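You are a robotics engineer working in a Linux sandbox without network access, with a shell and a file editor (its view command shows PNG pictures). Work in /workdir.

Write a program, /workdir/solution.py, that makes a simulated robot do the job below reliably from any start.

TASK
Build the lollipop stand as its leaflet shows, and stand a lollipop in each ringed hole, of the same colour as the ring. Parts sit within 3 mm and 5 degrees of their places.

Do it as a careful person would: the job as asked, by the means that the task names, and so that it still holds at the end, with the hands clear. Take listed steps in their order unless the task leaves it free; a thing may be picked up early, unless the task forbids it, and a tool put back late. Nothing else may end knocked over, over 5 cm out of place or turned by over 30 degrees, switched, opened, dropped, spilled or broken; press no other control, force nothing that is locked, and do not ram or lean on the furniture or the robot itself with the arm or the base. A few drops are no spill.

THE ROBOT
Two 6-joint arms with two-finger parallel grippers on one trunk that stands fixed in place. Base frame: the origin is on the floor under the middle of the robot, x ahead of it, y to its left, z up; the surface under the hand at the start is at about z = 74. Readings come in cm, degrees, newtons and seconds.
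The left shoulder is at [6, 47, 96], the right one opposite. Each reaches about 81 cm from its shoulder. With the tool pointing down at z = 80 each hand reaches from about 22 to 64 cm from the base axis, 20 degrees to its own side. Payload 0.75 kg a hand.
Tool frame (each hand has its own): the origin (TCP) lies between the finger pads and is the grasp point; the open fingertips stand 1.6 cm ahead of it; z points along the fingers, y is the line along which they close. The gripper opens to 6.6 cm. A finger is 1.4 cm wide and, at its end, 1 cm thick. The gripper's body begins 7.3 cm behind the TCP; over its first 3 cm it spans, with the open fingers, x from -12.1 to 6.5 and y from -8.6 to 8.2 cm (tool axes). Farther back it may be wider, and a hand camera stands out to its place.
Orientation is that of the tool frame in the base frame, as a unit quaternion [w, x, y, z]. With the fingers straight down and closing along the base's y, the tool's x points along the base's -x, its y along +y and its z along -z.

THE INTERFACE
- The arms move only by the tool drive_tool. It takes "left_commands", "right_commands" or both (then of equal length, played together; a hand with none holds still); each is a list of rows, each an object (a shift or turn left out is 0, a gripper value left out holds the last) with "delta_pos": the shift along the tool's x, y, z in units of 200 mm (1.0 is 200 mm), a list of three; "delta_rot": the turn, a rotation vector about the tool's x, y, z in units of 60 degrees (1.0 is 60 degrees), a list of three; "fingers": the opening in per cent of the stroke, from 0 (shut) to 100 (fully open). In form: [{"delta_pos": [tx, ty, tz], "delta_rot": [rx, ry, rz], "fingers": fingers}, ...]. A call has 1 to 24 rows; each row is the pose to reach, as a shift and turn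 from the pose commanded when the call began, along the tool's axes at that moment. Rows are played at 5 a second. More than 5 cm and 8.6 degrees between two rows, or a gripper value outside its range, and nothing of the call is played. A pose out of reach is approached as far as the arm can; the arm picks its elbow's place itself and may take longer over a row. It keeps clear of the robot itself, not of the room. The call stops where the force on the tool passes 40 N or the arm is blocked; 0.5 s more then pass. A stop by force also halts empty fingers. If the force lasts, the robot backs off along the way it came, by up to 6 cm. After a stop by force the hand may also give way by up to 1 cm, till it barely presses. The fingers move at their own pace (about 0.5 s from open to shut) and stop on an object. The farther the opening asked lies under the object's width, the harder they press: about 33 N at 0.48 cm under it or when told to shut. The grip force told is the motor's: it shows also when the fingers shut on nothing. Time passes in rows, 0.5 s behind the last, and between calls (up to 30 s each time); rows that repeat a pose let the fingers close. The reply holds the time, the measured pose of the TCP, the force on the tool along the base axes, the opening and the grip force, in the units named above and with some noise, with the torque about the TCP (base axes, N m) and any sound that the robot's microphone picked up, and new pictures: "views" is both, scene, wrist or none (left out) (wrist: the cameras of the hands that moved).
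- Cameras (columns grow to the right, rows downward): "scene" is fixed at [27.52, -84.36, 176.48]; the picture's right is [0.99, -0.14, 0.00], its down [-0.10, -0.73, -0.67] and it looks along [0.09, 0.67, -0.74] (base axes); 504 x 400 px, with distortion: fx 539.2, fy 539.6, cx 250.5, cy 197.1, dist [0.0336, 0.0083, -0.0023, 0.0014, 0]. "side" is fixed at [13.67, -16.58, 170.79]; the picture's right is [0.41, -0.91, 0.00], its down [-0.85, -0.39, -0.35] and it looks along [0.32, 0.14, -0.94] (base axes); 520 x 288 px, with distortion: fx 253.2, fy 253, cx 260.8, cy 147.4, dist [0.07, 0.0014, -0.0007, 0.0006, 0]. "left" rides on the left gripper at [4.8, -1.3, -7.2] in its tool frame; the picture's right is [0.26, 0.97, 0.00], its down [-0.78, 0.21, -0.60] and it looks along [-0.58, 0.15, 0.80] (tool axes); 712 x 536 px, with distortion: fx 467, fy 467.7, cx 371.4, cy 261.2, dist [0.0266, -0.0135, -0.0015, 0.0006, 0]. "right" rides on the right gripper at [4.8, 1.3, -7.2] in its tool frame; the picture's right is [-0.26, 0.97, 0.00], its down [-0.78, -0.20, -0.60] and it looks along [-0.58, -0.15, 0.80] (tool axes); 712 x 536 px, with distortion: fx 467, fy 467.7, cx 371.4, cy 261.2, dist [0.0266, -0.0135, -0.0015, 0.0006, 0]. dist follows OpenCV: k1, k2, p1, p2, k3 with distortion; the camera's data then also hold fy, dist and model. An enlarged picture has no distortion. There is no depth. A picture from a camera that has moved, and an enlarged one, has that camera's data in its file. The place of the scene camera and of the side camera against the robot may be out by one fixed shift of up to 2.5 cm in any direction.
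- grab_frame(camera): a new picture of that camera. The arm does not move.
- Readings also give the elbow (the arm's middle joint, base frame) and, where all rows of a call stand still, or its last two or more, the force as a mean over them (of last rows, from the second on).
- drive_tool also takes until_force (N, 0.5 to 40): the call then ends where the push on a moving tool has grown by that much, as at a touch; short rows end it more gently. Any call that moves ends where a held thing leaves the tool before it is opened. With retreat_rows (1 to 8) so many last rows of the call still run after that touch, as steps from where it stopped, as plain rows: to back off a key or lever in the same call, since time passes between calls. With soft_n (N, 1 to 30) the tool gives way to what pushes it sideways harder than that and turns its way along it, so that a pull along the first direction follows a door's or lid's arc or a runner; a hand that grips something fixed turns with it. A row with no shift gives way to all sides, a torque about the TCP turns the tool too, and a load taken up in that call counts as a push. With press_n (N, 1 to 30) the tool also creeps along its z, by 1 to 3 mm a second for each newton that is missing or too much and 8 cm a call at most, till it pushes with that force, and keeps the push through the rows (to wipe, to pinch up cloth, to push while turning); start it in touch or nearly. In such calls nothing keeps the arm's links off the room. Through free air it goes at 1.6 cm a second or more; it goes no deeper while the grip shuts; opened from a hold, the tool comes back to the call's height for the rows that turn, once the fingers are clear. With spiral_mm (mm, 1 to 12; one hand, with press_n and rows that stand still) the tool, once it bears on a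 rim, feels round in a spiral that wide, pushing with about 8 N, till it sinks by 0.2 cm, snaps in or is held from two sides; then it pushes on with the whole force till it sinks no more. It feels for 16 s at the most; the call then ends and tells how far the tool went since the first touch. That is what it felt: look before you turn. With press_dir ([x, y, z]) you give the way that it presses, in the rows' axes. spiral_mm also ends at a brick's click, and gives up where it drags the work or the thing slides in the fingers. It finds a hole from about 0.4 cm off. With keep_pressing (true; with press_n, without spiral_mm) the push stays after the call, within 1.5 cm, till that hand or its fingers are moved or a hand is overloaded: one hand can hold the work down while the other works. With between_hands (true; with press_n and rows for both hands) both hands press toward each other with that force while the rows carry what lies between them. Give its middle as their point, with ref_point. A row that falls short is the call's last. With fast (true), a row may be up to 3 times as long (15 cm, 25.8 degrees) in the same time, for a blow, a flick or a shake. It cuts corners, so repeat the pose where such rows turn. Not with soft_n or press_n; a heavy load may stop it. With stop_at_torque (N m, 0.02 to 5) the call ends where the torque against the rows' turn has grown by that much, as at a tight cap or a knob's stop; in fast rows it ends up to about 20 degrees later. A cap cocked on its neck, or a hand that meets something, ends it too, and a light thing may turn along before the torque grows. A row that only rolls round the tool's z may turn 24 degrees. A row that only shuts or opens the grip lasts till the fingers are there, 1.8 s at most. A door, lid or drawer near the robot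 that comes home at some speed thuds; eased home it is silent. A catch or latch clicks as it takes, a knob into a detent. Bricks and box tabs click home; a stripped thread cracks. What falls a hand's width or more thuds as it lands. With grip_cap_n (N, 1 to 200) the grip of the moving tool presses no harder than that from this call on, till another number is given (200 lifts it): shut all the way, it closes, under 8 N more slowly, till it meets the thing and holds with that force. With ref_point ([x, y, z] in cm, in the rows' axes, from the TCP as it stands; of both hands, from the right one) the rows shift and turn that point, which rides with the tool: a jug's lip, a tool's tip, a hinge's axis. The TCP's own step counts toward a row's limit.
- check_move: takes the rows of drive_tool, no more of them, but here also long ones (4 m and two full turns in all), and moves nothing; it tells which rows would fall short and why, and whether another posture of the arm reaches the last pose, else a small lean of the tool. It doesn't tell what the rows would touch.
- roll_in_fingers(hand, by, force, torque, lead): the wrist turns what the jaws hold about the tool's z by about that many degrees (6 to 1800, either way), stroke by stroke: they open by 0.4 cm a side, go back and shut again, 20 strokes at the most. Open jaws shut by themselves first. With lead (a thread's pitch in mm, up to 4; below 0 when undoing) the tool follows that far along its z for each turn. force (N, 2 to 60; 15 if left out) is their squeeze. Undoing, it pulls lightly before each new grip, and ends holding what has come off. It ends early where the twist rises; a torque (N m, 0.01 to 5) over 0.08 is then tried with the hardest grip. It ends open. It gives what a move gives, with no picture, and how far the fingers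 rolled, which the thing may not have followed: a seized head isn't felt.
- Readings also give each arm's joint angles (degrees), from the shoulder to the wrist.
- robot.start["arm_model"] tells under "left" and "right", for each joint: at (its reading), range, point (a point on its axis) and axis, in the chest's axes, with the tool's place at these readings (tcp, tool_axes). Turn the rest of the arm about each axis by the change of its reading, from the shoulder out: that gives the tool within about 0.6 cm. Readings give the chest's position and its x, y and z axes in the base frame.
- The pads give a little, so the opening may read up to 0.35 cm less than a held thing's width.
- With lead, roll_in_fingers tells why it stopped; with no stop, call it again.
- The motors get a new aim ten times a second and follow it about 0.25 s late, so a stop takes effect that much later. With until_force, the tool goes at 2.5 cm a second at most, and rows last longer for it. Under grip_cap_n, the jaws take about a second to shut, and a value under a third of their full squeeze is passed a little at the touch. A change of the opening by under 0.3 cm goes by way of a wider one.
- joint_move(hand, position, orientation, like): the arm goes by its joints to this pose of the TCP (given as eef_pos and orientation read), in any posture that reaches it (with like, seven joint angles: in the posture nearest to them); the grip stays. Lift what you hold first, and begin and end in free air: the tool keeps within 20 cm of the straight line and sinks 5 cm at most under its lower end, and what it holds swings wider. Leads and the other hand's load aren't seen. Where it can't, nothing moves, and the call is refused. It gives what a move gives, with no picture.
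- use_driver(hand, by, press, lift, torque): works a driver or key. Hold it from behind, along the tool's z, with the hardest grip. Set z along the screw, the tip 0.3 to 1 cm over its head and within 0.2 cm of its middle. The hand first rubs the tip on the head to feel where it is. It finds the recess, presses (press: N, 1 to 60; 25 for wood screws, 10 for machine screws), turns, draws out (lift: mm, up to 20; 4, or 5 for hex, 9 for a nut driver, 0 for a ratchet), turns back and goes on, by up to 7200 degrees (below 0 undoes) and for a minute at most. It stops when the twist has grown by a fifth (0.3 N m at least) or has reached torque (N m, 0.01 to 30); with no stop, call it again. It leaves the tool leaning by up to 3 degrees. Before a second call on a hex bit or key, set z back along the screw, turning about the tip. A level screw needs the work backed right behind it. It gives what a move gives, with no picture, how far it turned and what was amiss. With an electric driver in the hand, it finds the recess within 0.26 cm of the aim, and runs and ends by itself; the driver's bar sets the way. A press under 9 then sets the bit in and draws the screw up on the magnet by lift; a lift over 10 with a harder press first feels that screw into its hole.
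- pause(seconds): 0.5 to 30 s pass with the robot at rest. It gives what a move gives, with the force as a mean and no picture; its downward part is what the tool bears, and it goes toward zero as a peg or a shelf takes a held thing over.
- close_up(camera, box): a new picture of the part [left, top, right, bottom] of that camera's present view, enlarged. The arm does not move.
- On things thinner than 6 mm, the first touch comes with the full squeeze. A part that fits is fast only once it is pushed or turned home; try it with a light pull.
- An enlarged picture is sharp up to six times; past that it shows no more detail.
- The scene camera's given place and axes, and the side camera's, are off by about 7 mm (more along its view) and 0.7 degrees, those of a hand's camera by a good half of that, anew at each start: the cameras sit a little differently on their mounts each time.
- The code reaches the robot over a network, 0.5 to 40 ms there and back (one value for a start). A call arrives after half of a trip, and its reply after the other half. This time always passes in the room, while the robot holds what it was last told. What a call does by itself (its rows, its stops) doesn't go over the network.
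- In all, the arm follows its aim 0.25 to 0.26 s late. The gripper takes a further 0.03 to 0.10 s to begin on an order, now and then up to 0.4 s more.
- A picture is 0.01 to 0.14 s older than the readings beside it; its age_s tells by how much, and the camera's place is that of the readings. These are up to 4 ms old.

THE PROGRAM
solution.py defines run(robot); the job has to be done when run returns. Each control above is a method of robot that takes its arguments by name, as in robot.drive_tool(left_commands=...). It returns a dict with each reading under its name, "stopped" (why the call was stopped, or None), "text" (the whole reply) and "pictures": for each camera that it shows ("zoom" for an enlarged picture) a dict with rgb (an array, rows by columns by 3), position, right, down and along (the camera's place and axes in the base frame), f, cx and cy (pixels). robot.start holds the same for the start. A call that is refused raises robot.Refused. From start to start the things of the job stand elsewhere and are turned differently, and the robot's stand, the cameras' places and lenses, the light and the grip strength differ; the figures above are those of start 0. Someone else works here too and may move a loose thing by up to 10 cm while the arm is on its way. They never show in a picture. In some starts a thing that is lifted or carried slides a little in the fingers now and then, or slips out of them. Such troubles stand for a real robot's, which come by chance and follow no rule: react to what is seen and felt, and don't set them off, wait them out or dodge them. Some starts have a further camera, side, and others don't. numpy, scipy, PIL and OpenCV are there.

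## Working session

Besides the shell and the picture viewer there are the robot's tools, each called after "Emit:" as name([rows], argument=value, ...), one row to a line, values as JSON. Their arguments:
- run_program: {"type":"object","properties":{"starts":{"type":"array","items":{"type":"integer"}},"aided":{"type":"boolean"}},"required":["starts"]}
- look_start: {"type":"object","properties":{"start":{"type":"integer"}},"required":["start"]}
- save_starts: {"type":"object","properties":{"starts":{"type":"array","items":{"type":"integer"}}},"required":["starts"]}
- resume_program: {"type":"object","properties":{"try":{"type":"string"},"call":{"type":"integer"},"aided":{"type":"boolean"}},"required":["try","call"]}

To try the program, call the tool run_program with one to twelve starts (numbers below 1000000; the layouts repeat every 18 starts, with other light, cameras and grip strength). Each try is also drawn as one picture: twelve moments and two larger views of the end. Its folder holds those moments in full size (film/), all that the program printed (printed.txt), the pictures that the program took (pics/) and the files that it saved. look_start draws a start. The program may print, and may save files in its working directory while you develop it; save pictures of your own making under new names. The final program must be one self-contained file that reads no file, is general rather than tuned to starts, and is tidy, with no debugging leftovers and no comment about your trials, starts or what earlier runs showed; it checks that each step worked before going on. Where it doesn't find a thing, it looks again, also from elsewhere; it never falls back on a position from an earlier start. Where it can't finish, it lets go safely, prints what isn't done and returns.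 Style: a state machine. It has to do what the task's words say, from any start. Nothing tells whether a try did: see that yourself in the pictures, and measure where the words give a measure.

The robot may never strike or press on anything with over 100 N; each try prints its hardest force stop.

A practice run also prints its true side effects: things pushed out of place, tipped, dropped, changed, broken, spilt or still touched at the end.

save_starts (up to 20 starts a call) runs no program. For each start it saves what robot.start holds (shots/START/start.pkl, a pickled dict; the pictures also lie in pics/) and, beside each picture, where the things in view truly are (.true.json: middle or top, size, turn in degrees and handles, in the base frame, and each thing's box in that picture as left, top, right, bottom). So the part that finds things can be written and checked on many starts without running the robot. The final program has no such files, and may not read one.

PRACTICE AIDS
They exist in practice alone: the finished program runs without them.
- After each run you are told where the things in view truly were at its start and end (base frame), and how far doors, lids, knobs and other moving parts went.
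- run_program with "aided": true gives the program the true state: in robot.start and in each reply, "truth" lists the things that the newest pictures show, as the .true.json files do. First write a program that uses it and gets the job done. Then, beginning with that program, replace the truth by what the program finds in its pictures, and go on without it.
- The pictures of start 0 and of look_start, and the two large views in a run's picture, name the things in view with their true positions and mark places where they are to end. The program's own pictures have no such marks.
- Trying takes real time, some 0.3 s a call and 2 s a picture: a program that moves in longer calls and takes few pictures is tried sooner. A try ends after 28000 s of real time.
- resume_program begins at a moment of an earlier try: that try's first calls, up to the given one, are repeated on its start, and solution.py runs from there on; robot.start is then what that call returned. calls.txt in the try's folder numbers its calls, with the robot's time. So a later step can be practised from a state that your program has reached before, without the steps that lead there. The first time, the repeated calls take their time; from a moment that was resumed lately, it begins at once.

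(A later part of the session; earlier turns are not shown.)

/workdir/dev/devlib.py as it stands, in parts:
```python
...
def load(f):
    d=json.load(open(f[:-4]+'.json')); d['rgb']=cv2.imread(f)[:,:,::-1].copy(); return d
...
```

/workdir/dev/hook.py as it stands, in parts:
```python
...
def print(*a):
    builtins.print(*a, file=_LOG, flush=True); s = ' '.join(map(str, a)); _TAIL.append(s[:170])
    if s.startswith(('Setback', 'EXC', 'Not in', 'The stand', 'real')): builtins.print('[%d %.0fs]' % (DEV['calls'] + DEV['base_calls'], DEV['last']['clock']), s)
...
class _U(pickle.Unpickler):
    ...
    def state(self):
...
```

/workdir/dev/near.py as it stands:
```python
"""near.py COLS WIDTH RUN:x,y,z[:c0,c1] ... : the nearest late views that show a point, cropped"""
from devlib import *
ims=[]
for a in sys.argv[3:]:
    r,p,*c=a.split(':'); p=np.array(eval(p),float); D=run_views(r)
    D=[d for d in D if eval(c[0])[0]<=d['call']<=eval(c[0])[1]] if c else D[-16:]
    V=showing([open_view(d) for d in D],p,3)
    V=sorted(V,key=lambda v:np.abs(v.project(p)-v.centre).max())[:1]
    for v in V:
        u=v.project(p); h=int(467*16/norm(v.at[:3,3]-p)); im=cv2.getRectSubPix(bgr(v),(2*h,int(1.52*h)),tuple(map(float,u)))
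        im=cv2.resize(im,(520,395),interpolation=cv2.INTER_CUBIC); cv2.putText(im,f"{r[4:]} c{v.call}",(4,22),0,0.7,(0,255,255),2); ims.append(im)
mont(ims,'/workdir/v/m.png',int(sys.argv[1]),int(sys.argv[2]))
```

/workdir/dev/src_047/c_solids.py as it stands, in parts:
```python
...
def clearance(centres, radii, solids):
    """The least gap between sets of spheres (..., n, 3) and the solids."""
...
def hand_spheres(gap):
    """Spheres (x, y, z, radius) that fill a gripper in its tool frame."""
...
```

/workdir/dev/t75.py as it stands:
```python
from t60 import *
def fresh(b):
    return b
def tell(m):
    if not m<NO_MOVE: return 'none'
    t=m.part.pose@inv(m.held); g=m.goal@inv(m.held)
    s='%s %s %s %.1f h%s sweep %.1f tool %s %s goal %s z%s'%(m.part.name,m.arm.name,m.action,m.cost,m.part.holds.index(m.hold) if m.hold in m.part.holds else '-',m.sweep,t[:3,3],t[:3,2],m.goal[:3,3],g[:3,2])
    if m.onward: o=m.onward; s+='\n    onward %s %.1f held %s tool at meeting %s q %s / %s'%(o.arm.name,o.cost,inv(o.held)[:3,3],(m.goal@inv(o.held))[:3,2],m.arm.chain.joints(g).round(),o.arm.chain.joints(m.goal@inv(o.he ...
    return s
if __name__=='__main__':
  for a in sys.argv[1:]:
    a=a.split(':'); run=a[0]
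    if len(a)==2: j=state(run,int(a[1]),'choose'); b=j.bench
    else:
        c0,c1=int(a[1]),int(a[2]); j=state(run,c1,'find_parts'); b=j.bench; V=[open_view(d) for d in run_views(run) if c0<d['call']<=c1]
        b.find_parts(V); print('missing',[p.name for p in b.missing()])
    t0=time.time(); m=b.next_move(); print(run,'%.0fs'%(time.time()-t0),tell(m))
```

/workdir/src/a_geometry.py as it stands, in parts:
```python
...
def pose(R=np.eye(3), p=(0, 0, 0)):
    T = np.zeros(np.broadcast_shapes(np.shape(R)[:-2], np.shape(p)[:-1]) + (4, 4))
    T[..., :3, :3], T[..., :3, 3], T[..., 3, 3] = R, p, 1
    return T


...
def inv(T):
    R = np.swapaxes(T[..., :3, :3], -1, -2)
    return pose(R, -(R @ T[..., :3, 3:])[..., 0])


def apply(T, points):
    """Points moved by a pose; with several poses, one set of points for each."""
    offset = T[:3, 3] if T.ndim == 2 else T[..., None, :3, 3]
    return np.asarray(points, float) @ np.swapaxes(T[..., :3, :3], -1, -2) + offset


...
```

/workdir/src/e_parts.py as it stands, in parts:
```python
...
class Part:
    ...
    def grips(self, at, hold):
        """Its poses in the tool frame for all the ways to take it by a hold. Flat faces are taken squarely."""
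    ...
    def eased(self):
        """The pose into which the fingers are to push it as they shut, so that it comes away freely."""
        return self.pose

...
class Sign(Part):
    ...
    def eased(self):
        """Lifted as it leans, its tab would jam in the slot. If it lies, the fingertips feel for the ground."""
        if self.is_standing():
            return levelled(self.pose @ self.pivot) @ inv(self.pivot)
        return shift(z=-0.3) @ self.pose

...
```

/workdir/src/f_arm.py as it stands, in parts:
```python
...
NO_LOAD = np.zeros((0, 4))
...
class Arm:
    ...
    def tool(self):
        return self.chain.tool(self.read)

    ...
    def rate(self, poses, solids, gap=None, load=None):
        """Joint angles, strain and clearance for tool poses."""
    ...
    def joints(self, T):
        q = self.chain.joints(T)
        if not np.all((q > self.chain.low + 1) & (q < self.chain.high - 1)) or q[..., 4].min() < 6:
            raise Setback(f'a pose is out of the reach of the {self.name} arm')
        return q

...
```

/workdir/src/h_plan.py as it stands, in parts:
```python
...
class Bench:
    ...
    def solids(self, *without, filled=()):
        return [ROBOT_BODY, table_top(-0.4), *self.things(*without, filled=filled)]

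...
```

Emit:
run_program(starts=[1,2,4,6,8,10,13,15], aided=true)

```text
start 1: the program ran to its end; ended at 469 s after 189 calls; force stops 0; side effects: none; picture: runs/050_start1/film.png
truly, at the start (base frame, cm): stand post middle [36.7, -20.5, 79.5], turned -76.0 degrees; stand post middle [38.4, -27.3, 79.5], turned -76.0 degrees; stand shelf middle [35.2, -0.7, 74.9], turned -89.0 degrees; lollipop sign middle [46.5, -21.7, 80.7], turned -76.0 degrees; purple lollipop middle [57.9, -11.2, 74.9], turned -27.0 degrees; blue lollipop middle [38.0, 32.1, 74.9], turned -123.0 degrees; pink lollipop middle [49.8, 33.7, 74.9], turned -108.0 degrees; red lollipop middle [64.0, 30.8, 74.9], turned -22.0 degrees; yellow lollipop middle [55.3, 13.6, 74.9], turned 75.0 degrees; green lollipop middle [32.4, 14.5, 74.9], turned -135.0 degrees; orange lollipop middle [32.8, 22.9, 76.0], turned -88.0 degrees; brown lollipop middle [43.4, 19.7, 78.8], turned -129.0 degrees; parts holder middle [41.9, -22.8, 75.0], turned -76.0 degrees; lollipop holder middle [46.8, 23.0, 75.0], turned -90.0 degrees; stand base middle [46.8, 1.5, 75.3], turned -90.0 degrees; green toffee middle [38.5, -37.5, 75.2], turned -89.0 degrees
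truly, at the end (base frame, cm): stand post middle [50.3, -7.1, 80.1], turned 11.0 degrees; stand post middle [50.3, 10.1, 80.1], turned -102.0 degrees; stand shelf middle [50.3, 1.5, 84.5], turned -90.0 degrees; lollipop sign middle [51.6, 1.5, 90.1], turned 90.0 degrees; purple lollipop middle [58.2, -17.1, 74.9], turned -15.0 degrees; blue lollipop middle [38.0, 32.1, 74.9], turned -123.0 degrees; pink lollipop middle [49.8, 33.7, 74.9], turned -108.0 degrees; red lollipop middle [64.0, 30.8, 74.9], turned -22.0 degrees; yellow lollipop middle [30.6, 38.0, 74.9], turned -10.0 degrees; green lollipop middle [31.9, 14.6, 74.9], turned -137.0 degrees; orange lollipop middle [32.8, 22.9, 76.0], turned -88.0 degrees; stand base middle [46.8, 1.5, 75.3], turned -90.0 degrees; lollipop leaflet middle [73.2, -4.8, 87.3], turned -91.0 degrees; brown lollipop middle [43.4, 19.7, 78.8], turned -129.0 degrees; parts holder middle [41.2, -23.0, 75.0], turned -75.0 degrees; lollipop holder middle [46.8, 23.0, 75.0], turned -90.0 degrees
[137 336s] Setback: let the sign fall in row 10 at [52.  1. 90.].
filled 4
[189 469s] real 384 s, cpu 49 s

start 2: the program ran to its end; ended at 456 s after 186 calls; force stops 0; side effects: none; picture: runs/050_start2/film.png
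truly, at the start (base frame, cm): stand post middle [48.7, -29.6, 79.5], turned -94.0 degrees; stand post middle [48.1, -36.5, 79.5], turned -94.0 degrees; stand shelf middle [34.3, -15.3, 74.9], turned 89.0 degrees; lollipop sign middle [57.6, -33.8, 80.7], turned -94.0 degrees; purple lollipop middle [28.7, 18.9, 74.7], turned 70.0 degrees; blue lollipop middle [46.6, 23.1, 74.9], turned -115.0 degrees; pink lollipop middle [60.7, 13.5, 74.9], turned 175.0 degrees; red lollipop middle [65.6, 23.5, 74.9], turned 12.0 degrees; yellow lollipop middle [33.5, 24.5, 74.9], turned 87.0 degrees; green lollipop middle [59.5, -2.8, 74.9], turned -148.0 degrees; orange lollipop middle [30.8, 5.9, 74.9], turned 178.0 degrees; brown lollipop middle [43.4, 9.7, 78.8], turned -129.0 degrees; lollipop holder middle [46.8, 13.0, 75.0], turned -90.0 degrees; folded orange t-shirt middle [47.0, 39.5, 77.1], turned -89.0 degrees; folded orange t-shirt middle [47.3, 39.9, 75.0], turned -91.0 degrees; stand base middle [46.8, -8.5, 75.3], turned -90.0 degrees
truly, at the end (base frame, cm): stand post middle [50.3, 0.1, 80.1], turned -5.0 degrees; stand post middle [50.3, -17.1, 80.1], turned 5.0 degrees; stand shelf middle [50.3, -8.5, 84.5], turned -90.0 degrees; lollipop sign middle [51.8, -8.5, 90.1], turned -90.0 degrees; purple lollipop middle [28.7, 18.9, 74.7], turned 70.0 degrees; blue lollipop middle [46.6, 23.1, 74.9], turned -115.0 degrees; pink lollipop middle [32.6, -2.0, 74.9], turned 135.0 degrees; red lollipop middle [65.6, 23.5, 74.9], turned 12.0 degrees; yellow lollipop middle [33.5, 24.5, 74.9], turned 87.0 degrees; green lollipop middle [57.2, 26.7, 74.9], turned -49.0 degrees; orange lollipop middle [30.8, 5.9, 74.9], turned 178.0 degrees; brown lollipop middle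 [43.4, 9.7, 78.8], turned -129.0 degrees; lollipop holder middle [46.8, 13.0, 75.0], turned -90.0 degrees; stand base middle [46.8, -8.5, 75.3], turned -90.0 degrees; lollipop leaflet middle [73.2, -8.5, 87.3], turned -90.0 degrees; parts holder middle [51.8, -33.5, 75.0], turned -93.0 degrees
[145 362s] Setback: let the sign fall in row 2 at [ 57. -21.  86.].
filled 4
[186 456s] real 369 s, cpu 43 s

start 4: the program ran to its end; ended at 404 s after 160 calls; force stops 0; side effects: none; picture: runs/050_start4/film.png
truly, at the start (base frame, cm): stand post middle [36.5, -21.8, 79.5], turned -114.0 degrees; stand post middle [33.6, -28.2, 79.5], turned -114.0 degrees; stand shelf middle [28.8, -5.0, 74.9], turned -99.0 degrees; lollipop sign middle [43.5, -28.8, 80.7], turned -114.0 degrees; purple lollipop middle [56.8, 26.5, 74.9], turned 39.0 degrees; blue lollipop middle [34.9, 27.2, 74.9], turned -75.0 degrees; pink lollipop middle [44.2, 10.7, 76.0], turned 150.0 degrees; red lollipop middle [48.9, 27.3, 74.9], turned -122.0 degrees; yellow lollipop middle [32.0, 21.4, 78.8], turned -99.0 degrees; green lollipop middle [53.4, -12.6, 74.9], turned 30.0 degrees; orange lollipop middle [54.5, 8.9, 74.9], turned -40.0 degrees; stand base middle [41.8, -3.5, 75.3], turned -90.0 degrees; brown lollipop middle [38.4, 14.7, 78.8], turned -129.0 degrees; parts holder middle [39.2, -26.8, 75.0], turned -114.0 degrees; lollipop holder middle [41.8, 18.0, 75.0], turned -90.0 degrees; folded orange t-shirt middle [42.0, 44.5, 77.1], turned -89.0 degrees
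truly, at the end (base frame, cm): stand post middle [45.3, -12.1, 80.1], turned 119.0 degrees; stand post middle [45.3, 5.1, 80.1], turned -35.0 degrees; stand shelf middle [45.3, -3.4, 84.5], turned -90.0 degrees; lollipop sign middle [43.3, -29.0, 80.7], turned -113.0 degrees; purple lollipop middle [56.8, 26.5, 74.9], turned 39.0 degrees; blue lollipop middle [34.9, 27.2, 74.9], turned -75.0 degrees; pink lollipop middle [44.2, 10.7, 76.0], turned 150.0 degrees; red lollipop middle [48.9, 27.3, 74.9], turned -122.0 degrees; yellow lollipop middle [32.0, 21.4, 78.8], turned -99.0 degrees; green lollipop middle [53.9, -30.0, 74.9], turned -149.0 degrees; orange lollipop middle [62.7, 31.1, 74.9], turned -115.0 degrees; stand base middle [41.8, -3.5, 75.3], turned -90.0 degrees; brown lollipop middle [38.4, 14.7, 78.8], turned -129.0 degrees; lollipop leaflet middle [68.2, -3.5, 87.3], turned -90.0 degrees; lollipop holder middle [41.8, 18.0, 75.0], turned -90.0 degrees; parts holder middle [38.9, -27.1, 75.0], turned -113.0 degrees
[117 298s] Setback: let the shelf fall in row 4 at [45. -4. 94.].
filled 3
[160 404s] real 321 s, cpu 37 s

start 6: the program ran to its end; ended at 688 s after 256 calls; force stops 0; side effects: none; picture: runs/050_start6/film.png
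truly, at the start (base frame, cm): stand post middle [37.5, -21.8, 79.5], turned -68.0 degrees; stand post middle [40.1, -28.3, 79.5], turned -68.0 degrees; stand shelf middle [36.1, 2.7, 74.9], turned -94.0 degrees; lollipop sign middle [47.4, -21.6, 80.7], turned -68.0 degrees; purple lollipop middle [55.0, 32.7, 74.9], turned 165.0 degrees; blue lollipop middle [36.2, 34.6, 74.9], turned -96.0 degrees; pink lollipop middle [60.1, 14.7, 75.3], turned -57.0 degrees; red lollipop middle [57.9, 0.8, 74.9], turned 97.0 degrees; yellow lollipop middle [46.3, 33.2, 74.9], turned 58.0 degrees; green lollipop middle [65.7, 31.7, 74.9], turned -125.0 degrees; orange lollipop middle [30.6, 28.1, 74.9], turned -32.0 degrees; stand base middle [46.8, 1.5, 75.3], turned -90.0 degrees; brown lollipop middle [43.4, 19.7, 78.8], turned -129.0 degrees; folded orange t-shirt middle [47.0, 49.5, 77.1], turned -89.0 degrees; folded orange t-shirt middle [47.3, 49.9, 75.0], turned -91.0 degrees; lollipop holder middle [46.8, 23.0, 75.0], turned -90.0 degrees
truly, at the end (base frame, cm): stand post middle [50.3, 10.1, 80.1], turned 43.0 degrees; stand post middle [50.3, -7.1, 80.1], turned -30.0 degrees; stand shelf middle [50.3, 1.6, 84.5], turned -90.0 degrees; lollipop sign middle [57.3, -13.6, 74.1], turned -91.0 degrees; purple lollipop middle [55.0, 32.7, 74.9], turned 165.0 degrees; blue lollipop middle [36.2, 34.6, 74.9], turned -96.0 degrees; pink lollipop middle [30.4, 15.5, 74.9], turned -7.0 degrees; red lollipop middle [34.2, -10.8, 74.9], turned 66.0 degrees; yellow lollipop middle [46.3, 33.2, 74.9], turned 58.0 degrees; green lollipop middle [65.7, 31.7, 74.9], turned -125.0 degrees; orange lollipop middle [30.6, 28.1, 74.9], turned -32.0 degrees; green toffee middle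 [38.5, -53.1, 75.2], turned -106.0 degrees; green toffee middle [37.1, -48.1, 75.2], turned 77.0 degrees; purple toffee middle [36.5, -57.7, 75.2], turned 168.0 degrees; purple toffee middle [37.0, -43.0, 75.2], turned 172.0 degrees; purple toffee middle [44.9, -48.9, 75.2], turned 134.0 degrees
[59 155s] Setback: the red lollipop is not where it was.
[180 453s] Setback: let the sign fall in row 8 at [53.  1. 91.].
[200 497s] Setback: no part that is next in turn can be reached.
[219 561s] Setback: no part that is next in turn can be reached.
[238 626s] Setback: no part that is next in turn can be reached.
[256 688s] Setback: no part that is next in turn can be reached.
filled 3
[256 688s] real 568 s, cpu 121 s

start 8: the program ran to its end; ended at 365 s after 150 calls; force stops 0; side effects: none; picture: runs/050_start8/film.png
truly, at the start (base frame, cm): stand post middle [36.4, -28.6, 79.5], turned -89.0 degrees; stand post middle [36.6, -35.6, 79.5], turned -89.0 degrees; stand shelf middle [33.6, -5.4, 74.9], turned -93.0 degrees; lollipop sign middle [45.7, -31.9, 80.7], turned -89.0 degrees; purple lollipop middle [55.1, -27.9, 74.9], turned -127.0 degrees; blue lollipop middle [62.8, 19.3, 74.9], turned 166.0 degrees; pink lollipop middle [58.3, 1.0, 74.9], turned -14.0 degrees; red lollipop middle [33.0, 16.2, 74.9], turned -28.0 degrees; yellow lollipop middle [32.7, 24.1, 74.9], turned 141.0 degrees; green lollipop middle [39.2, 23.8, 74.9], turned 121.0 degrees; orange lollipop middle [56.0, 26.2, 74.9], turned -5.0 degrees; brown lollipop middle [43.4, 9.7, 78.8], turned -129.0 degrees; stand base middle [46.8, -8.5, 75.3], turned -90.0 degrees; parts holder middle [41.0, -32.0, 75.0], turned -89.0 degrees; lollipop holder middle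 [46.8, 13.0, 75.0], turned -90.0 degrees; green toffee middle [38.5, -47.5, 75.2], turned -89.0 degrees
truly, at the end (base frame, cm): stand post middle [50.3, -17.1, 80.1], turned 131.0 degrees; stand post middle [50.3, 0.1, 80.1], turned -106.0 degrees; stand shelf middle [50.3, -8.4, 84.5], turned -90.0 degrees; lollipop sign middle [45.7, -31.9, 80.7], turned -88.0 degrees; purple lollipop middle [55.1, -27.9, 74.9], turned -127.0 degrees; blue lollipop middle [62.8, 19.3, 74.9], turned 166.0 degrees; pink lollipop middle [66.0, -35.7, 74.9], turned -100.0 degrees; red lollipop middle [33.0, 16.2, 74.9], turned -28.0 degrees; yellow lollipop middle [32.7, 24.1, 74.9], turned 141.0 degrees; green lollipop middle [39.2, 23.8, 74.9], turned 121.0 degrees; orange lollipop middle [56.0, 26.2, 74.9], turned -5.0 degrees; stand base middle [46.8, -8.5, 75.3], turned -90.0 degrees; brown lollipop middle [43.4, 9.7, 78.8], turned -129.0 degrees; lollipop holder middle [46.8, 13.0, 75.0], turned -90.0 degrees; lollipop leaflet middle [73.2, -8.5, 87.3], turned -90.0 degrees; parts holder middle [40.9, -32.1, 75.0], turned -88.0 degrees
[107 263s] Setback: let the shelf fall in row 5 at [51. -8. 90.].
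filled 3
[150 365s] real 292 s, cpu 35 s

start 10: the program ran to its end; ended at 641 s after 241 calls; force stops 0; side effects: none; picture: runs/050_start10/film.png
truly, at the start (base frame, cm): stand post middle [51.8, -26.5, 79.5], turned -83.0 degrees; stand post middle [52.7, -33.4, 79.5], turned -83.0 degrees; stand shelf middle [38.6, -15.1, 74.9], turned 87.0 degrees; lollipop sign middle [61.4, -28.8, 80.7], turned -83.0 degrees; purple lollipop middle [65.0, 23.6, 74.9], turned -130.0 degrees; blue lollipop middle [36.9, 23.6, 74.9], turned -27.0 degrees; pink lollipop middle [42.5, 9.5, 74.9], turned -72.0 degrees; red lollipop middle [50.4, 29.2, 74.9], turned 158.0 degrees; yellow lollipop middle [62.9, -14.5, 74.9], turned -120.0 degrees; green lollipop middle [41.6, 4.8, 74.9], turned -13.0 degrees; orange lollipop middle [62.1, 29.9, 74.9], turned -96.0 degrees; brown lollipop middle [48.4, 14.7, 78.8], turned -129.0 degrees; stand base middle [51.8, -3.5, 75.3], turned -90.0 degrees; parts holder middle [56.7, -29.4, 75.0], turned -83.0 degrees; lollipop holder middle [51.8, 18.0, 75.0], turned -90.0 degrees; green toffee middle [43.5, -42.5, 75.2], turned -89.0 degrees
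truly, at the end (base frame, cm): stand post middle [55.3, 5.1, 80.1], turned -43.0 degrees; stand post middle [55.3, -12.1, 80.1], turned -72.0 degrees; stand shelf middle [55.3, -3.5, 84.5], turned -90.0 degrees; lollipop sign middle [64.3, 1.5, 76.5], turned 0.0 degrees; purple lollipop middle [36.2, 32.7, 74.9], turned -20.0 degrees; blue lollipop middle [36.9, 23.6, 74.9], turned -27.0 degrees; pink lollipop middle [42.5, 9.5, 74.9], turned -72.0 degrees; red lollipop middle [50.4, 29.2, 74.9], turned 158.0 degrees; yellow lollipop middle [45.0, -30.5, 74.9], turned -176.0 degrees; green lollipop middle [41.6, 4.8, 74.9], turned -13.0 degrees; orange lollipop middle [62.1, 29.9, 74.9], turned -96.0 degrees; green toffee middle [42.1, -53.1, 75.2], turned 77.0 degrees; purple toffee middle [42.0, -48.0, 75.2], turned 172.0 degrees; green toffee middle [43.5, -58.1, 75.2], turned -106.0 degrees; green toffee middle [43.5, -42.5, 75.2], turned -89.0 degrees; purple toffee middle [41.5, -62.7, 75.2], turned 168.0 degrees
[142 348s] Setback: let the sign fall in row 4 at [58. -7. 91.].
[166 413s] Setback: the sign is not where it was.
[187 460s] Setback: no part that is next in turn can be reached.
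[205 519s] Setback: no part that is next in turn can be reached.
[223 580s] Setback: no part that is next in turn can be reached.
[241 641s] Setback: no part that is next in turn can be reached.
filled 3
[241 641s] real 540 s, cpu 114 s

start 13: the program ran to its end; ended at 665 s after 249 calls; force stops 0; side effects: none; picture: runs/050_start13/film.png
truly, at the start (base frame, cm): stand post middle [33.6, -30.5, 79.5], turned -70.0 degrees; stand post middle [36.0, -37.1, 79.5], turned -70.0 degrees; stand shelf middle [35.3, -4.7, 74.9], turned -94.0 degrees; lollipop sign middle [43.5, -30.7, 80.7], turned -70.0 degrees; purple lollipop middle [60.1, 7.2, 75.3], turned -59.0 degrees; blue lollipop middle [36.5, 23.0, 74.9], turned 81.0 degrees; pink lollipop middle [30.9, 13.4, 74.9], turned -12.0 degrees; red lollipop middle [46.6, 24.4, 74.9], turned -19.0 degrees; yellow lollipop middle [64.4, 17.5, 74.9], turned 104.0 degrees; green lollipop middle [63.5, 26.8, 74.9], turned 164.0 degrees; orange lollipop middle [30.6, 24.2, 74.9], turned 40.0 degrees; brown lollipop middle [43.4, 9.7, 78.8], turned -129.0 degrees; lollipop holder middle [46.8, 13.0, 75.0], turned -90.0 degrees; folded orange t-shirt middle [47.0, 39.5, 77.1], turned -89.0 degrees; stand base middle [46.8, -8.5, 75.3], turned -90.0 degrees; folded orange t-shirt middle [47.3, 40.0, 75.0], turned -91.0 degrees
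truly, at the end (base frame, cm): stand post middle [50.3, 0.2, 80.1], turned -109.0 degrees; stand post middle [50.3, -17.1, 80.1], turned 48.0 degrees; stand shelf middle [50.3, -8.4, 84.5], turned -90.0 degrees; lollipop sign middle [66.6, -46.8, 74.1], turned 110.0 degrees; purple lollipop middle [59.4, 26.9, 74.9], turned -38.0 degrees; blue lollipop middle [36.5, 23.0, 74.9], turned 81.0 degrees; pink lollipop middle [30.9, 13.4, 74.9], turned -12.0 degrees; red lollipop middle [46.6, 24.4, 74.9], turned -19.0 degrees; yellow lollipop middle [38.1, 27.3, 74.9], turned -91.0 degrees; green lollipop middle [63.5, 26.8, 74.9], turned 164.0 degrees; orange lollipop middle [30.6, 24.2, 74.9], turned 40.0 degrees; brown lollipop middle [43.4, 9.8, 78.8], turned -129.0 degrees; lollipop leaflet middle [73.4, -8.5, 87.3], turned -90.0 degrees; lollipop holder middle [46.8, 13.0, 75.0], turned -90.0 degrees; stand base middle [46.8, -8.5, 75.3], turned -90.0 degrees; purple toffee middle [37.0, -53.0, 75.2], turned 172.0 degrees
[148 366s] Setback: let the sign fall in row 5 at [52. -8. 99.].
[171 427s] Setback: the sign is not where it was.
[192 475s] Setback: no part that is next in turn can be reached.
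[211 538s] Setback: no part that is next in turn can be reached.
[230 602s] Setback: no part that is next in turn can be reached.
[249 665s] Setback: no part that is next in turn can be reached.
filled 3
[249 665s] real 556 s, cpu 114 s

start 15: the program ran to its end; ended at 665 s after 245 calls; force stops 0; side effects: none; picture: runs/050_start15/film.png
truly, at the start (base frame, cm): stand post middle [43.8, -29.1, 79.5], turned -82.0 degrees; stand post middle [44.8, -36.1, 79.5], turned -82.0 degrees; stand shelf middle [34.1, -18.8, 74.9], turned 77.0 degrees; lollipop sign middle [53.5, -31.3, 80.7], turned -82.0 degrees; purple lollipop middle [52.9, 22.9, 74.9], turned 115.0 degrees; blue lollipop middle [33.2, 0.9, 74.9], turned -27.0 degrees; pink lollipop middle [34.8, 22.6, 74.9], turned -105.0 degrees; red lollipop middle [41.3, 23.3, 74.9], turned 76.0 degrees; yellow lollipop middle [58.3, -12.0, 74.9], turned 144.0 degrees; green lollipop middle [65.3, 17.8, 74.9], turned 142.0 degrees; orange lollipop middle [30.7, 20.6, 74.9], turned -93.0 degrees; brown lollipop middle [43.4, 9.7, 78.8], turned -129.0 degrees; stand base middle [46.8, -8.5, 75.3], turned -90.0 degrees; lollipop holder middle [46.8, 13.0, 75.0], turned -90.0 degrees; parts holder middle [48.8, -32.0, 75.0], turned -82.0 degrees; folded orange t-shirt middle [47.0, 39.5, 77.1], turned -89.0 degrees
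truly, at the end (base frame, cm): stand post middle [50.3, -17.1, 80.1], turned -173.0 degrees; stand post middle [50.3, 0.1, 80.1], turned -136.0 degrees; stand shelf middle [50.3, -8.5, 84.5], turned -90.0 degrees; lollipop sign middle [64.2, -35.3, 74.1], turned -178.0 degrees; purple lollipop middle [52.9, 22.9, 74.9], turned 115.0 degrees; blue lollipop middle [33.2, 0.9, 74.9], turned -27.0 degrees; pink lollipop middle [34.8, 22.6, 74.9], turned -105.0 degrees; red lollipop middle [41.3, 23.3, 74.9], turned 76.0 degrees; yellow lollipop middle [34.5, -33.8, 74.9], turned 71.0 degrees; green lollipop middle [30.8, 7.7, 74.9], turned -17.0 degrees; orange lollipop middle [30.7, 20.6, 74.9], turned -93.0 degrees; purple toffee middle [37.0, -53.0, 75.2], turned 172.0 degrees; green toffee middle [38.5, -47.5, 75.2], turned -89.0 degrees; green toffee middle [37.1, -58.1, 75.2], turned 77.0 degrees; green toffee middle [44.5, -53.7, 75.2], turned -96.0 degrees; purple toffee middle [46.4, -49.0, 75.2], turned -11.0 degrees
[138 351s] Setback: let the sign fall in row 3 at [ 54. -15.  95.].
[156 392s] Setback: no part that is next in turn can be reached.
[181 484s] Setback: the fingers missed the sign.
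[208 564s] Setback: the fingers missed the sign.
[227 608s] Setback: no part that is next in turn can be reached.
[245 665s] Setback: no part that is next in turn can be reached.
filled 3
[245 665s] real 545 s, cpu 120 s
```

```bash
cd /workdir; for s in 1 2 4 8 6 10 13 15; do echo == $s; awk '/let the/ {on=1} on' runs/050_start$s/log.txt | grep -v "^     fit\|hover\|entry\|half\|push\|home?\|recover\|choose\|survey\|find_parts" | sed 's/; pink.*//' | tr -s ' ' | tr '\n' '|' | cut -c1-900; echo; done; cd dev; rm -f ../v/m.png; python3 near.py 4 400 050_start1:50,1.5,90:185,189 050_start6:57.3,-13.6,74:182,200 050_start10:64.3,1.5,76:144,187 050_start13:66.6,-46.8,74:150,192 050_start15:64.2,-35.3,74:140,208
```

```text
== 1
Setback: let the sign fall in row 10 at [52. 1. 90.].| sign [43.8 9.7 77.8]|[157 381s] approach ('sign', 'left', 1.8, array([42., 0.]), 'h1')|[159 405s] grasp | miss [ 0. 0.04 -0.01] F [-0.2, -0.3, 0.4]| gap 5.9|[163 412s] carry |[165 422s] hand_over |[175 441s] carry |[176 445s] line_up |[180 459s] insert |[185 464s] release |[188 469s] check |[189 469s] finish |real 384 s, cpu 49 s|

== 2
Setback: let the sign fall in row 2 at [ 57. -21. 86.].| sign [ 57.5 -33.2 76.5]|[165 407s] approach ('sign', 'right', 0.6, 'seat', 'h0')|[168 423s] grasp | miss [-0.02 -0.01 -0.1 ] F [-0.3, -0.4, 0.3]| gap 0.21|[172 430s] carry |[173 433s] line_up |[177 446s] insert |[182 451s] release |[185 456s] check |[186 456s] finish |real 369 s, cpu 43 s|

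== 4
Setback: let the shelf fall in row 4 at [45. -4. 94.].| shelf [36.5 -2.5 78.5]; sign [ 42.6 -29.6 76.5]|[135 337s] approach ('shelf', 'right', 1.8, 'seat', 'h0')|[139 359s] grasp | miss [ 0.02 -0.01 0.1 ] F [-2.2, -3.9, 0.7]| gap 4.73|[142 364s] carry |[143 366s] line_up |[150 390s] insert |[156 398s] release |[159 404s] check |[160 404s] finish |real 321 s, cpu 37 s|

== 8
Setback: let the shelf fall in row 5 at [51. -8. 90.].| shelf [44.7 -5.2 78.3]; sign [ 45.6 -32. 76.3]|[126 303s] approach ('shelf', 'right', 2.2, 'seat', 'h0')|[130 323s] grasp | miss [0.07 0.01 0.02] F [-3.2, -2.3, 2.0]| gap 4.73|[133 328s] carry |[134 330s] line_up |[139 348s] insert |[146 360s] release |[149 365s] check |[150 365s] finish |real 292 s, cpu 35 s|

== 6
Setback: let the sign fall in row 8 at [53. 1. 91.].| sign [ 53.7 -13.9 74.2]|Setback: no part that is next in turn can be reached.| sign [ 53.7 -13.9 74.3]|Setback: no part that is next in turn can be reached.| sign [ 53.7 -13.9 74.3]|Setback: no part that is next in turn can be reached.| sign [ 53.8 -13.9 74.2]|Setback: no part that is next in turn can be reached.|[256 688s] finish |real 568 s, cpu 121 s|

== 10
Setback: let the sign fall in row 4 at [58. -7. 91.].| sign [40.1 42.4 76.3]|[162 392s] approach ('sign', 'left', 3.4, 'seat', 'h0')|Setback: the sign is not where it was.| sign [64. -3.1 76.6]|Setback: no part that is next in turn can be reached.| sign [64. -3.1 76.6]|Setback: no part that is next in turn can be reached.| sign [63.9 -3.1 76.7]|Setback: no part that is next in turn can be reached.| sign [64. -3.1 76.7]|Setback: no part that is next in turn can be reached.|[241 641s] finish |real 540 s, cpu 114 s|

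== 13
Setback: let the sign fall in row 5 at [52. -8. 99.].| sign [35.6 37.6 76.3]|[167 407s] approach ('sign', 'left', 2.8, 'seat', 'h0')|Setback: the sign is not where it was.| sign [ 63.6 -48.1 74.1]|Setback: no part that is next in turn can be reached.| sign [ 63.5 -48.1 74.1]|Setback: no part that is next in turn can be reached.| sign [ 63.6 -48.1 74.2]|Setback: no part that is next in turn can be reached.| sign [ 63.6 -48.1 74.2]|Setback: no part that is next in turn can be reached.|[249 665s] finish |real 556 s, cpu 114 s|

== 15
Setback: let the sign fall in row 3 at [ 54. -15. 95.].| sign [ 63.1 -31.7 74.2]|Setback: no part that is next in turn can be reached.| sign [ 63.1 -31.8 74.4]|[174 451s] approach ('sign', 'right', 6.9, array([42., 0.]), 'h1')|[177 476s] grasp | miss [ 0.35 -0.2 0.64] F [-0.9, -1.3, 11.0]| gap 0.0|Setback: the fingers missed the sign.| sign [ 63.3 -31.2 74.3]|[201 531s] approach ('sign', 'right', 7.4, array([42., 0.]), 'h1')|[205 560s] grasp | miss [ 0.48 -0.24 0.78] F [2.8, 0.4, 1.9]| gap 0.0|Setback: the fingers missed the sign.| sign [ 64.1 -30.6 74.4]|Setback: no part that is next in turn can be reached.| sign [ 64.1 -30.6 74.6]|Setback: no part that is next in turn can be reached.|[245 665s] finish |real 545 s, cpu 120 s|
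```

View /workdir/v/m.png

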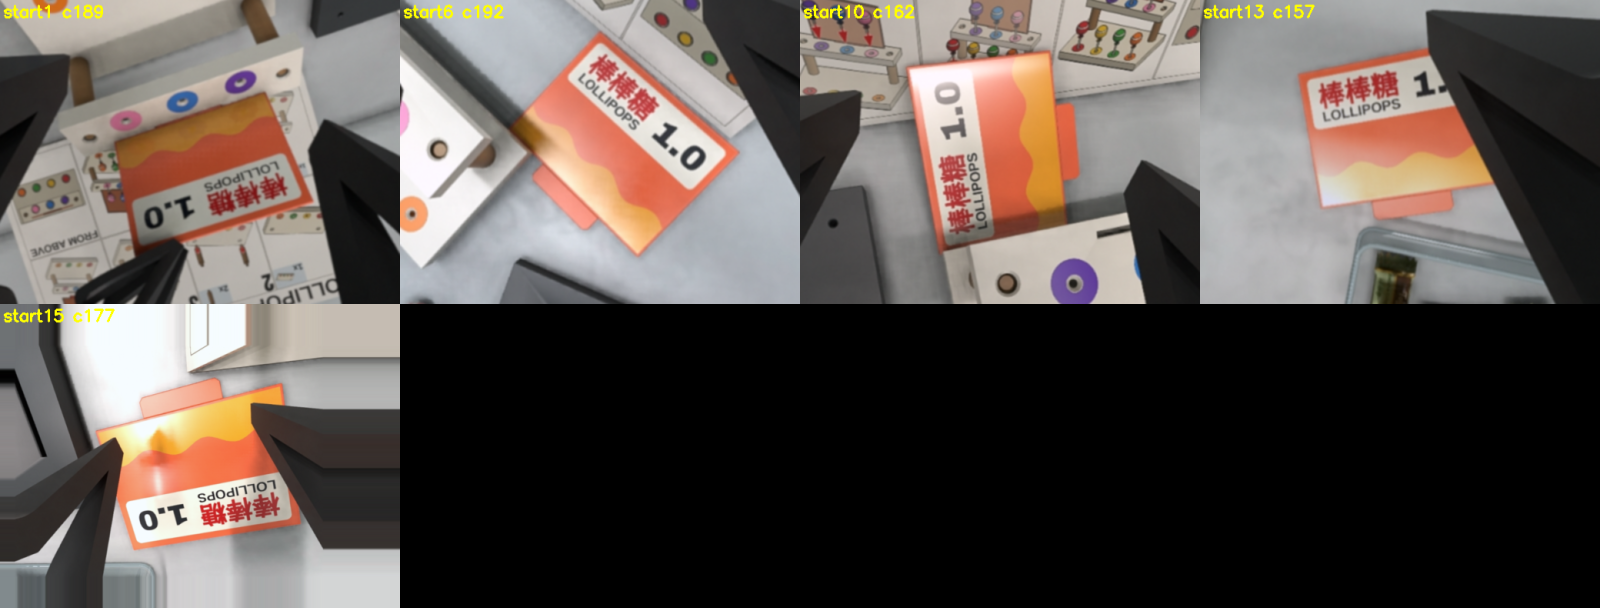

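```bash
cd /workdir/dev; cat > t80.py <<'EOF'
from t75 import *
L={c:(n,kw,r) for c,n,kw,r in pickle.load(open('/workdir/runs/050_start15/log.pkl','rb'))}
for c0 in (177,205):
    j=state('050_start15',c0,'grasp'); m=j.move; a=m.arm; tool=m.part.eased()@inv(m.held)
    print('sign',m.part.pose[:3,3],m.part.pose[:3,0],'tool',tool[:3,3],tool[:3,2],tool[:3,1],'q',a.chain.joints(tool).round())
    for c in range(c0+1,c0+5):
        r=L[c][2]; T=a.chain.tool(r['cmd'][2]); print('  ',c,(inv(tool)@T)[:3,3],'tip',apply(T,(0,0,1.6)),r['right_wrist_force'],r['right_finger_gap'],r['cmd'][1]-r['cmd'][2])
for run,c in (('050_start13',192),('050_start6',200),('050_start10',187),('050_start15',156)):
    b=state(run,c,'choose').bench; p=b.sign; S=b.solids(p)
    for h in p.holds:
        H=p.grips(p.pose,h)
        if not len(H): continue
        tools=p.pose@inv(H); tips=hand_spheres(h.opening)[:12]
        print(run,p.pose[:3,3],p.pose[:3,0],len(H),'tips',[round(float(clearance(apply(tools,tips[:,:3]),tips[:,3],[s]).max()),1) for s in S[:9]],clearance(apply(tools,tips[:,:3]),tips[:,3],S).max())
        for a in b.arms:
            q,st,room=a.rate(tools,S+p.solids(),h.opening,NO_LOAD); print('   ',a.name,np.isfinite(st).sum(),room.max())
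EOF
python3 t80.py
```

```text
sign [ 63.12 -31.82  74.36] [-0.  0. -1.] tool [ 63.06 -31.38  75.52] [-0.07  0.4  -0.91] [ 0.99  0.16 -0.  ] q [ 7. 68. 38. 26. 77. 84.]
   178 [ 0.07 -0.09 -0.42] tip [ 62.88 -30.86  74.47] [-4.1, -2.4, 5.0] 6.56 [ 0.43  1.75 -0.86  0.06  0.08 -0.2 ]
   179 [ 0.17  0.24 -0.66] tip [ 63.23 -30.8   74.73] [-0.8, -1.8, 7.7] 6.6 [ 0.52  1.92 -0.19 -0.01 -0.13 -0.27]
   180 [ 0.03  0.31 -0.69] tip [ 63.32 -30.93  74.7 ] [-0.9, -1.3, 11.0] 6.59 [ 0.75  1.99  0.52 -0.04 -0.51 -0.47]
   181 [ 0.44  0.35 -0.51] tip [ 63.28 -30.47  74.72] [-3.7, -2.5, 11.6] 0.0 [ 0.5   1.93  0.48 -0.67 -0.31 -0.32]
sign [ 63.3  -31.25  74.33] [ 0. -0. -1.] tool [ 63.27 -30.9   75.44] [-0.03  0.47 -0.88] [-1.   -0.07 -0.  ] q [  6.  67.  42.  31.  73. -95.]
   206 [-0.08 -0.47 -0.8 ] tip [ 63.73 -30.41  74.77] [-4.0, -3.6, 13.6] 6.59 [ 1.07  2.05  0.57 -0.24 -0.9  -0.54]
   207 [-0.12 -0.47 -0.82] tip [ 63.72 -30.38  74.81] [2.8, 0.4, 1.9] 6.57 [ 0.   -0.01  0.07 -0.09 -0.12 -0.1 ]
   208 [-0.13 -0.48 -0.82] tip [ 63.74 -30.38  74.82] [3.7, -0.3, -1.3] 0.0 [-0.01  0.15 -0.24 -0.11  0.19 -0.07]
   209 [-0.14 -0.55 -0.84] tip [ 63.82 -30.36  74.84] [4.5, 0.3, 0.7] 6.57 [ 0.    0.26 -0.44 -0.22  0.54 -0.07]
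050_start13 [ 63.6  -48.07  74.15] [ 0.04 -0.01 -1.  ] 74 tips [43.1, 0.4, 49.3, 14.6, 0.7, 5.2, 15.2, 26.0, 28.0] 0.2692416781709994
    right 42 -1.15
    left 0 -inf
050_start6 [ 53.71 -13.88  74.25] [ 0.02 -0.01 -1.  ] 74 tips [34.4, 0.6, 26.2, 3.5, 16.3, 35.7, 13.3, -0.3, 7.4] -0.30597286185074335
    right 42 -0.9
    left 0 -inf
050_start10 [63.97 -3.11 76.57] [ 0.34  0.01 -0.94] 74 tips [41.0, 1.6, 16.3, 17.1, 35.3, 40.3, 1.9, 1.6, 6.8] 1.367398966168821
    right 0 -inf
    left 0 -inf
050_start15 [ 63.08 -31.74  74.23] [-0.   -0.02 -1.  ] 74 tips [40.6, 0.6, 38.3, 2.9, 12.4, 25.1, -0.2, 13.4, 16.8] -0.15976321309120678
    right 14 -2.7
    left 0 -inf
```

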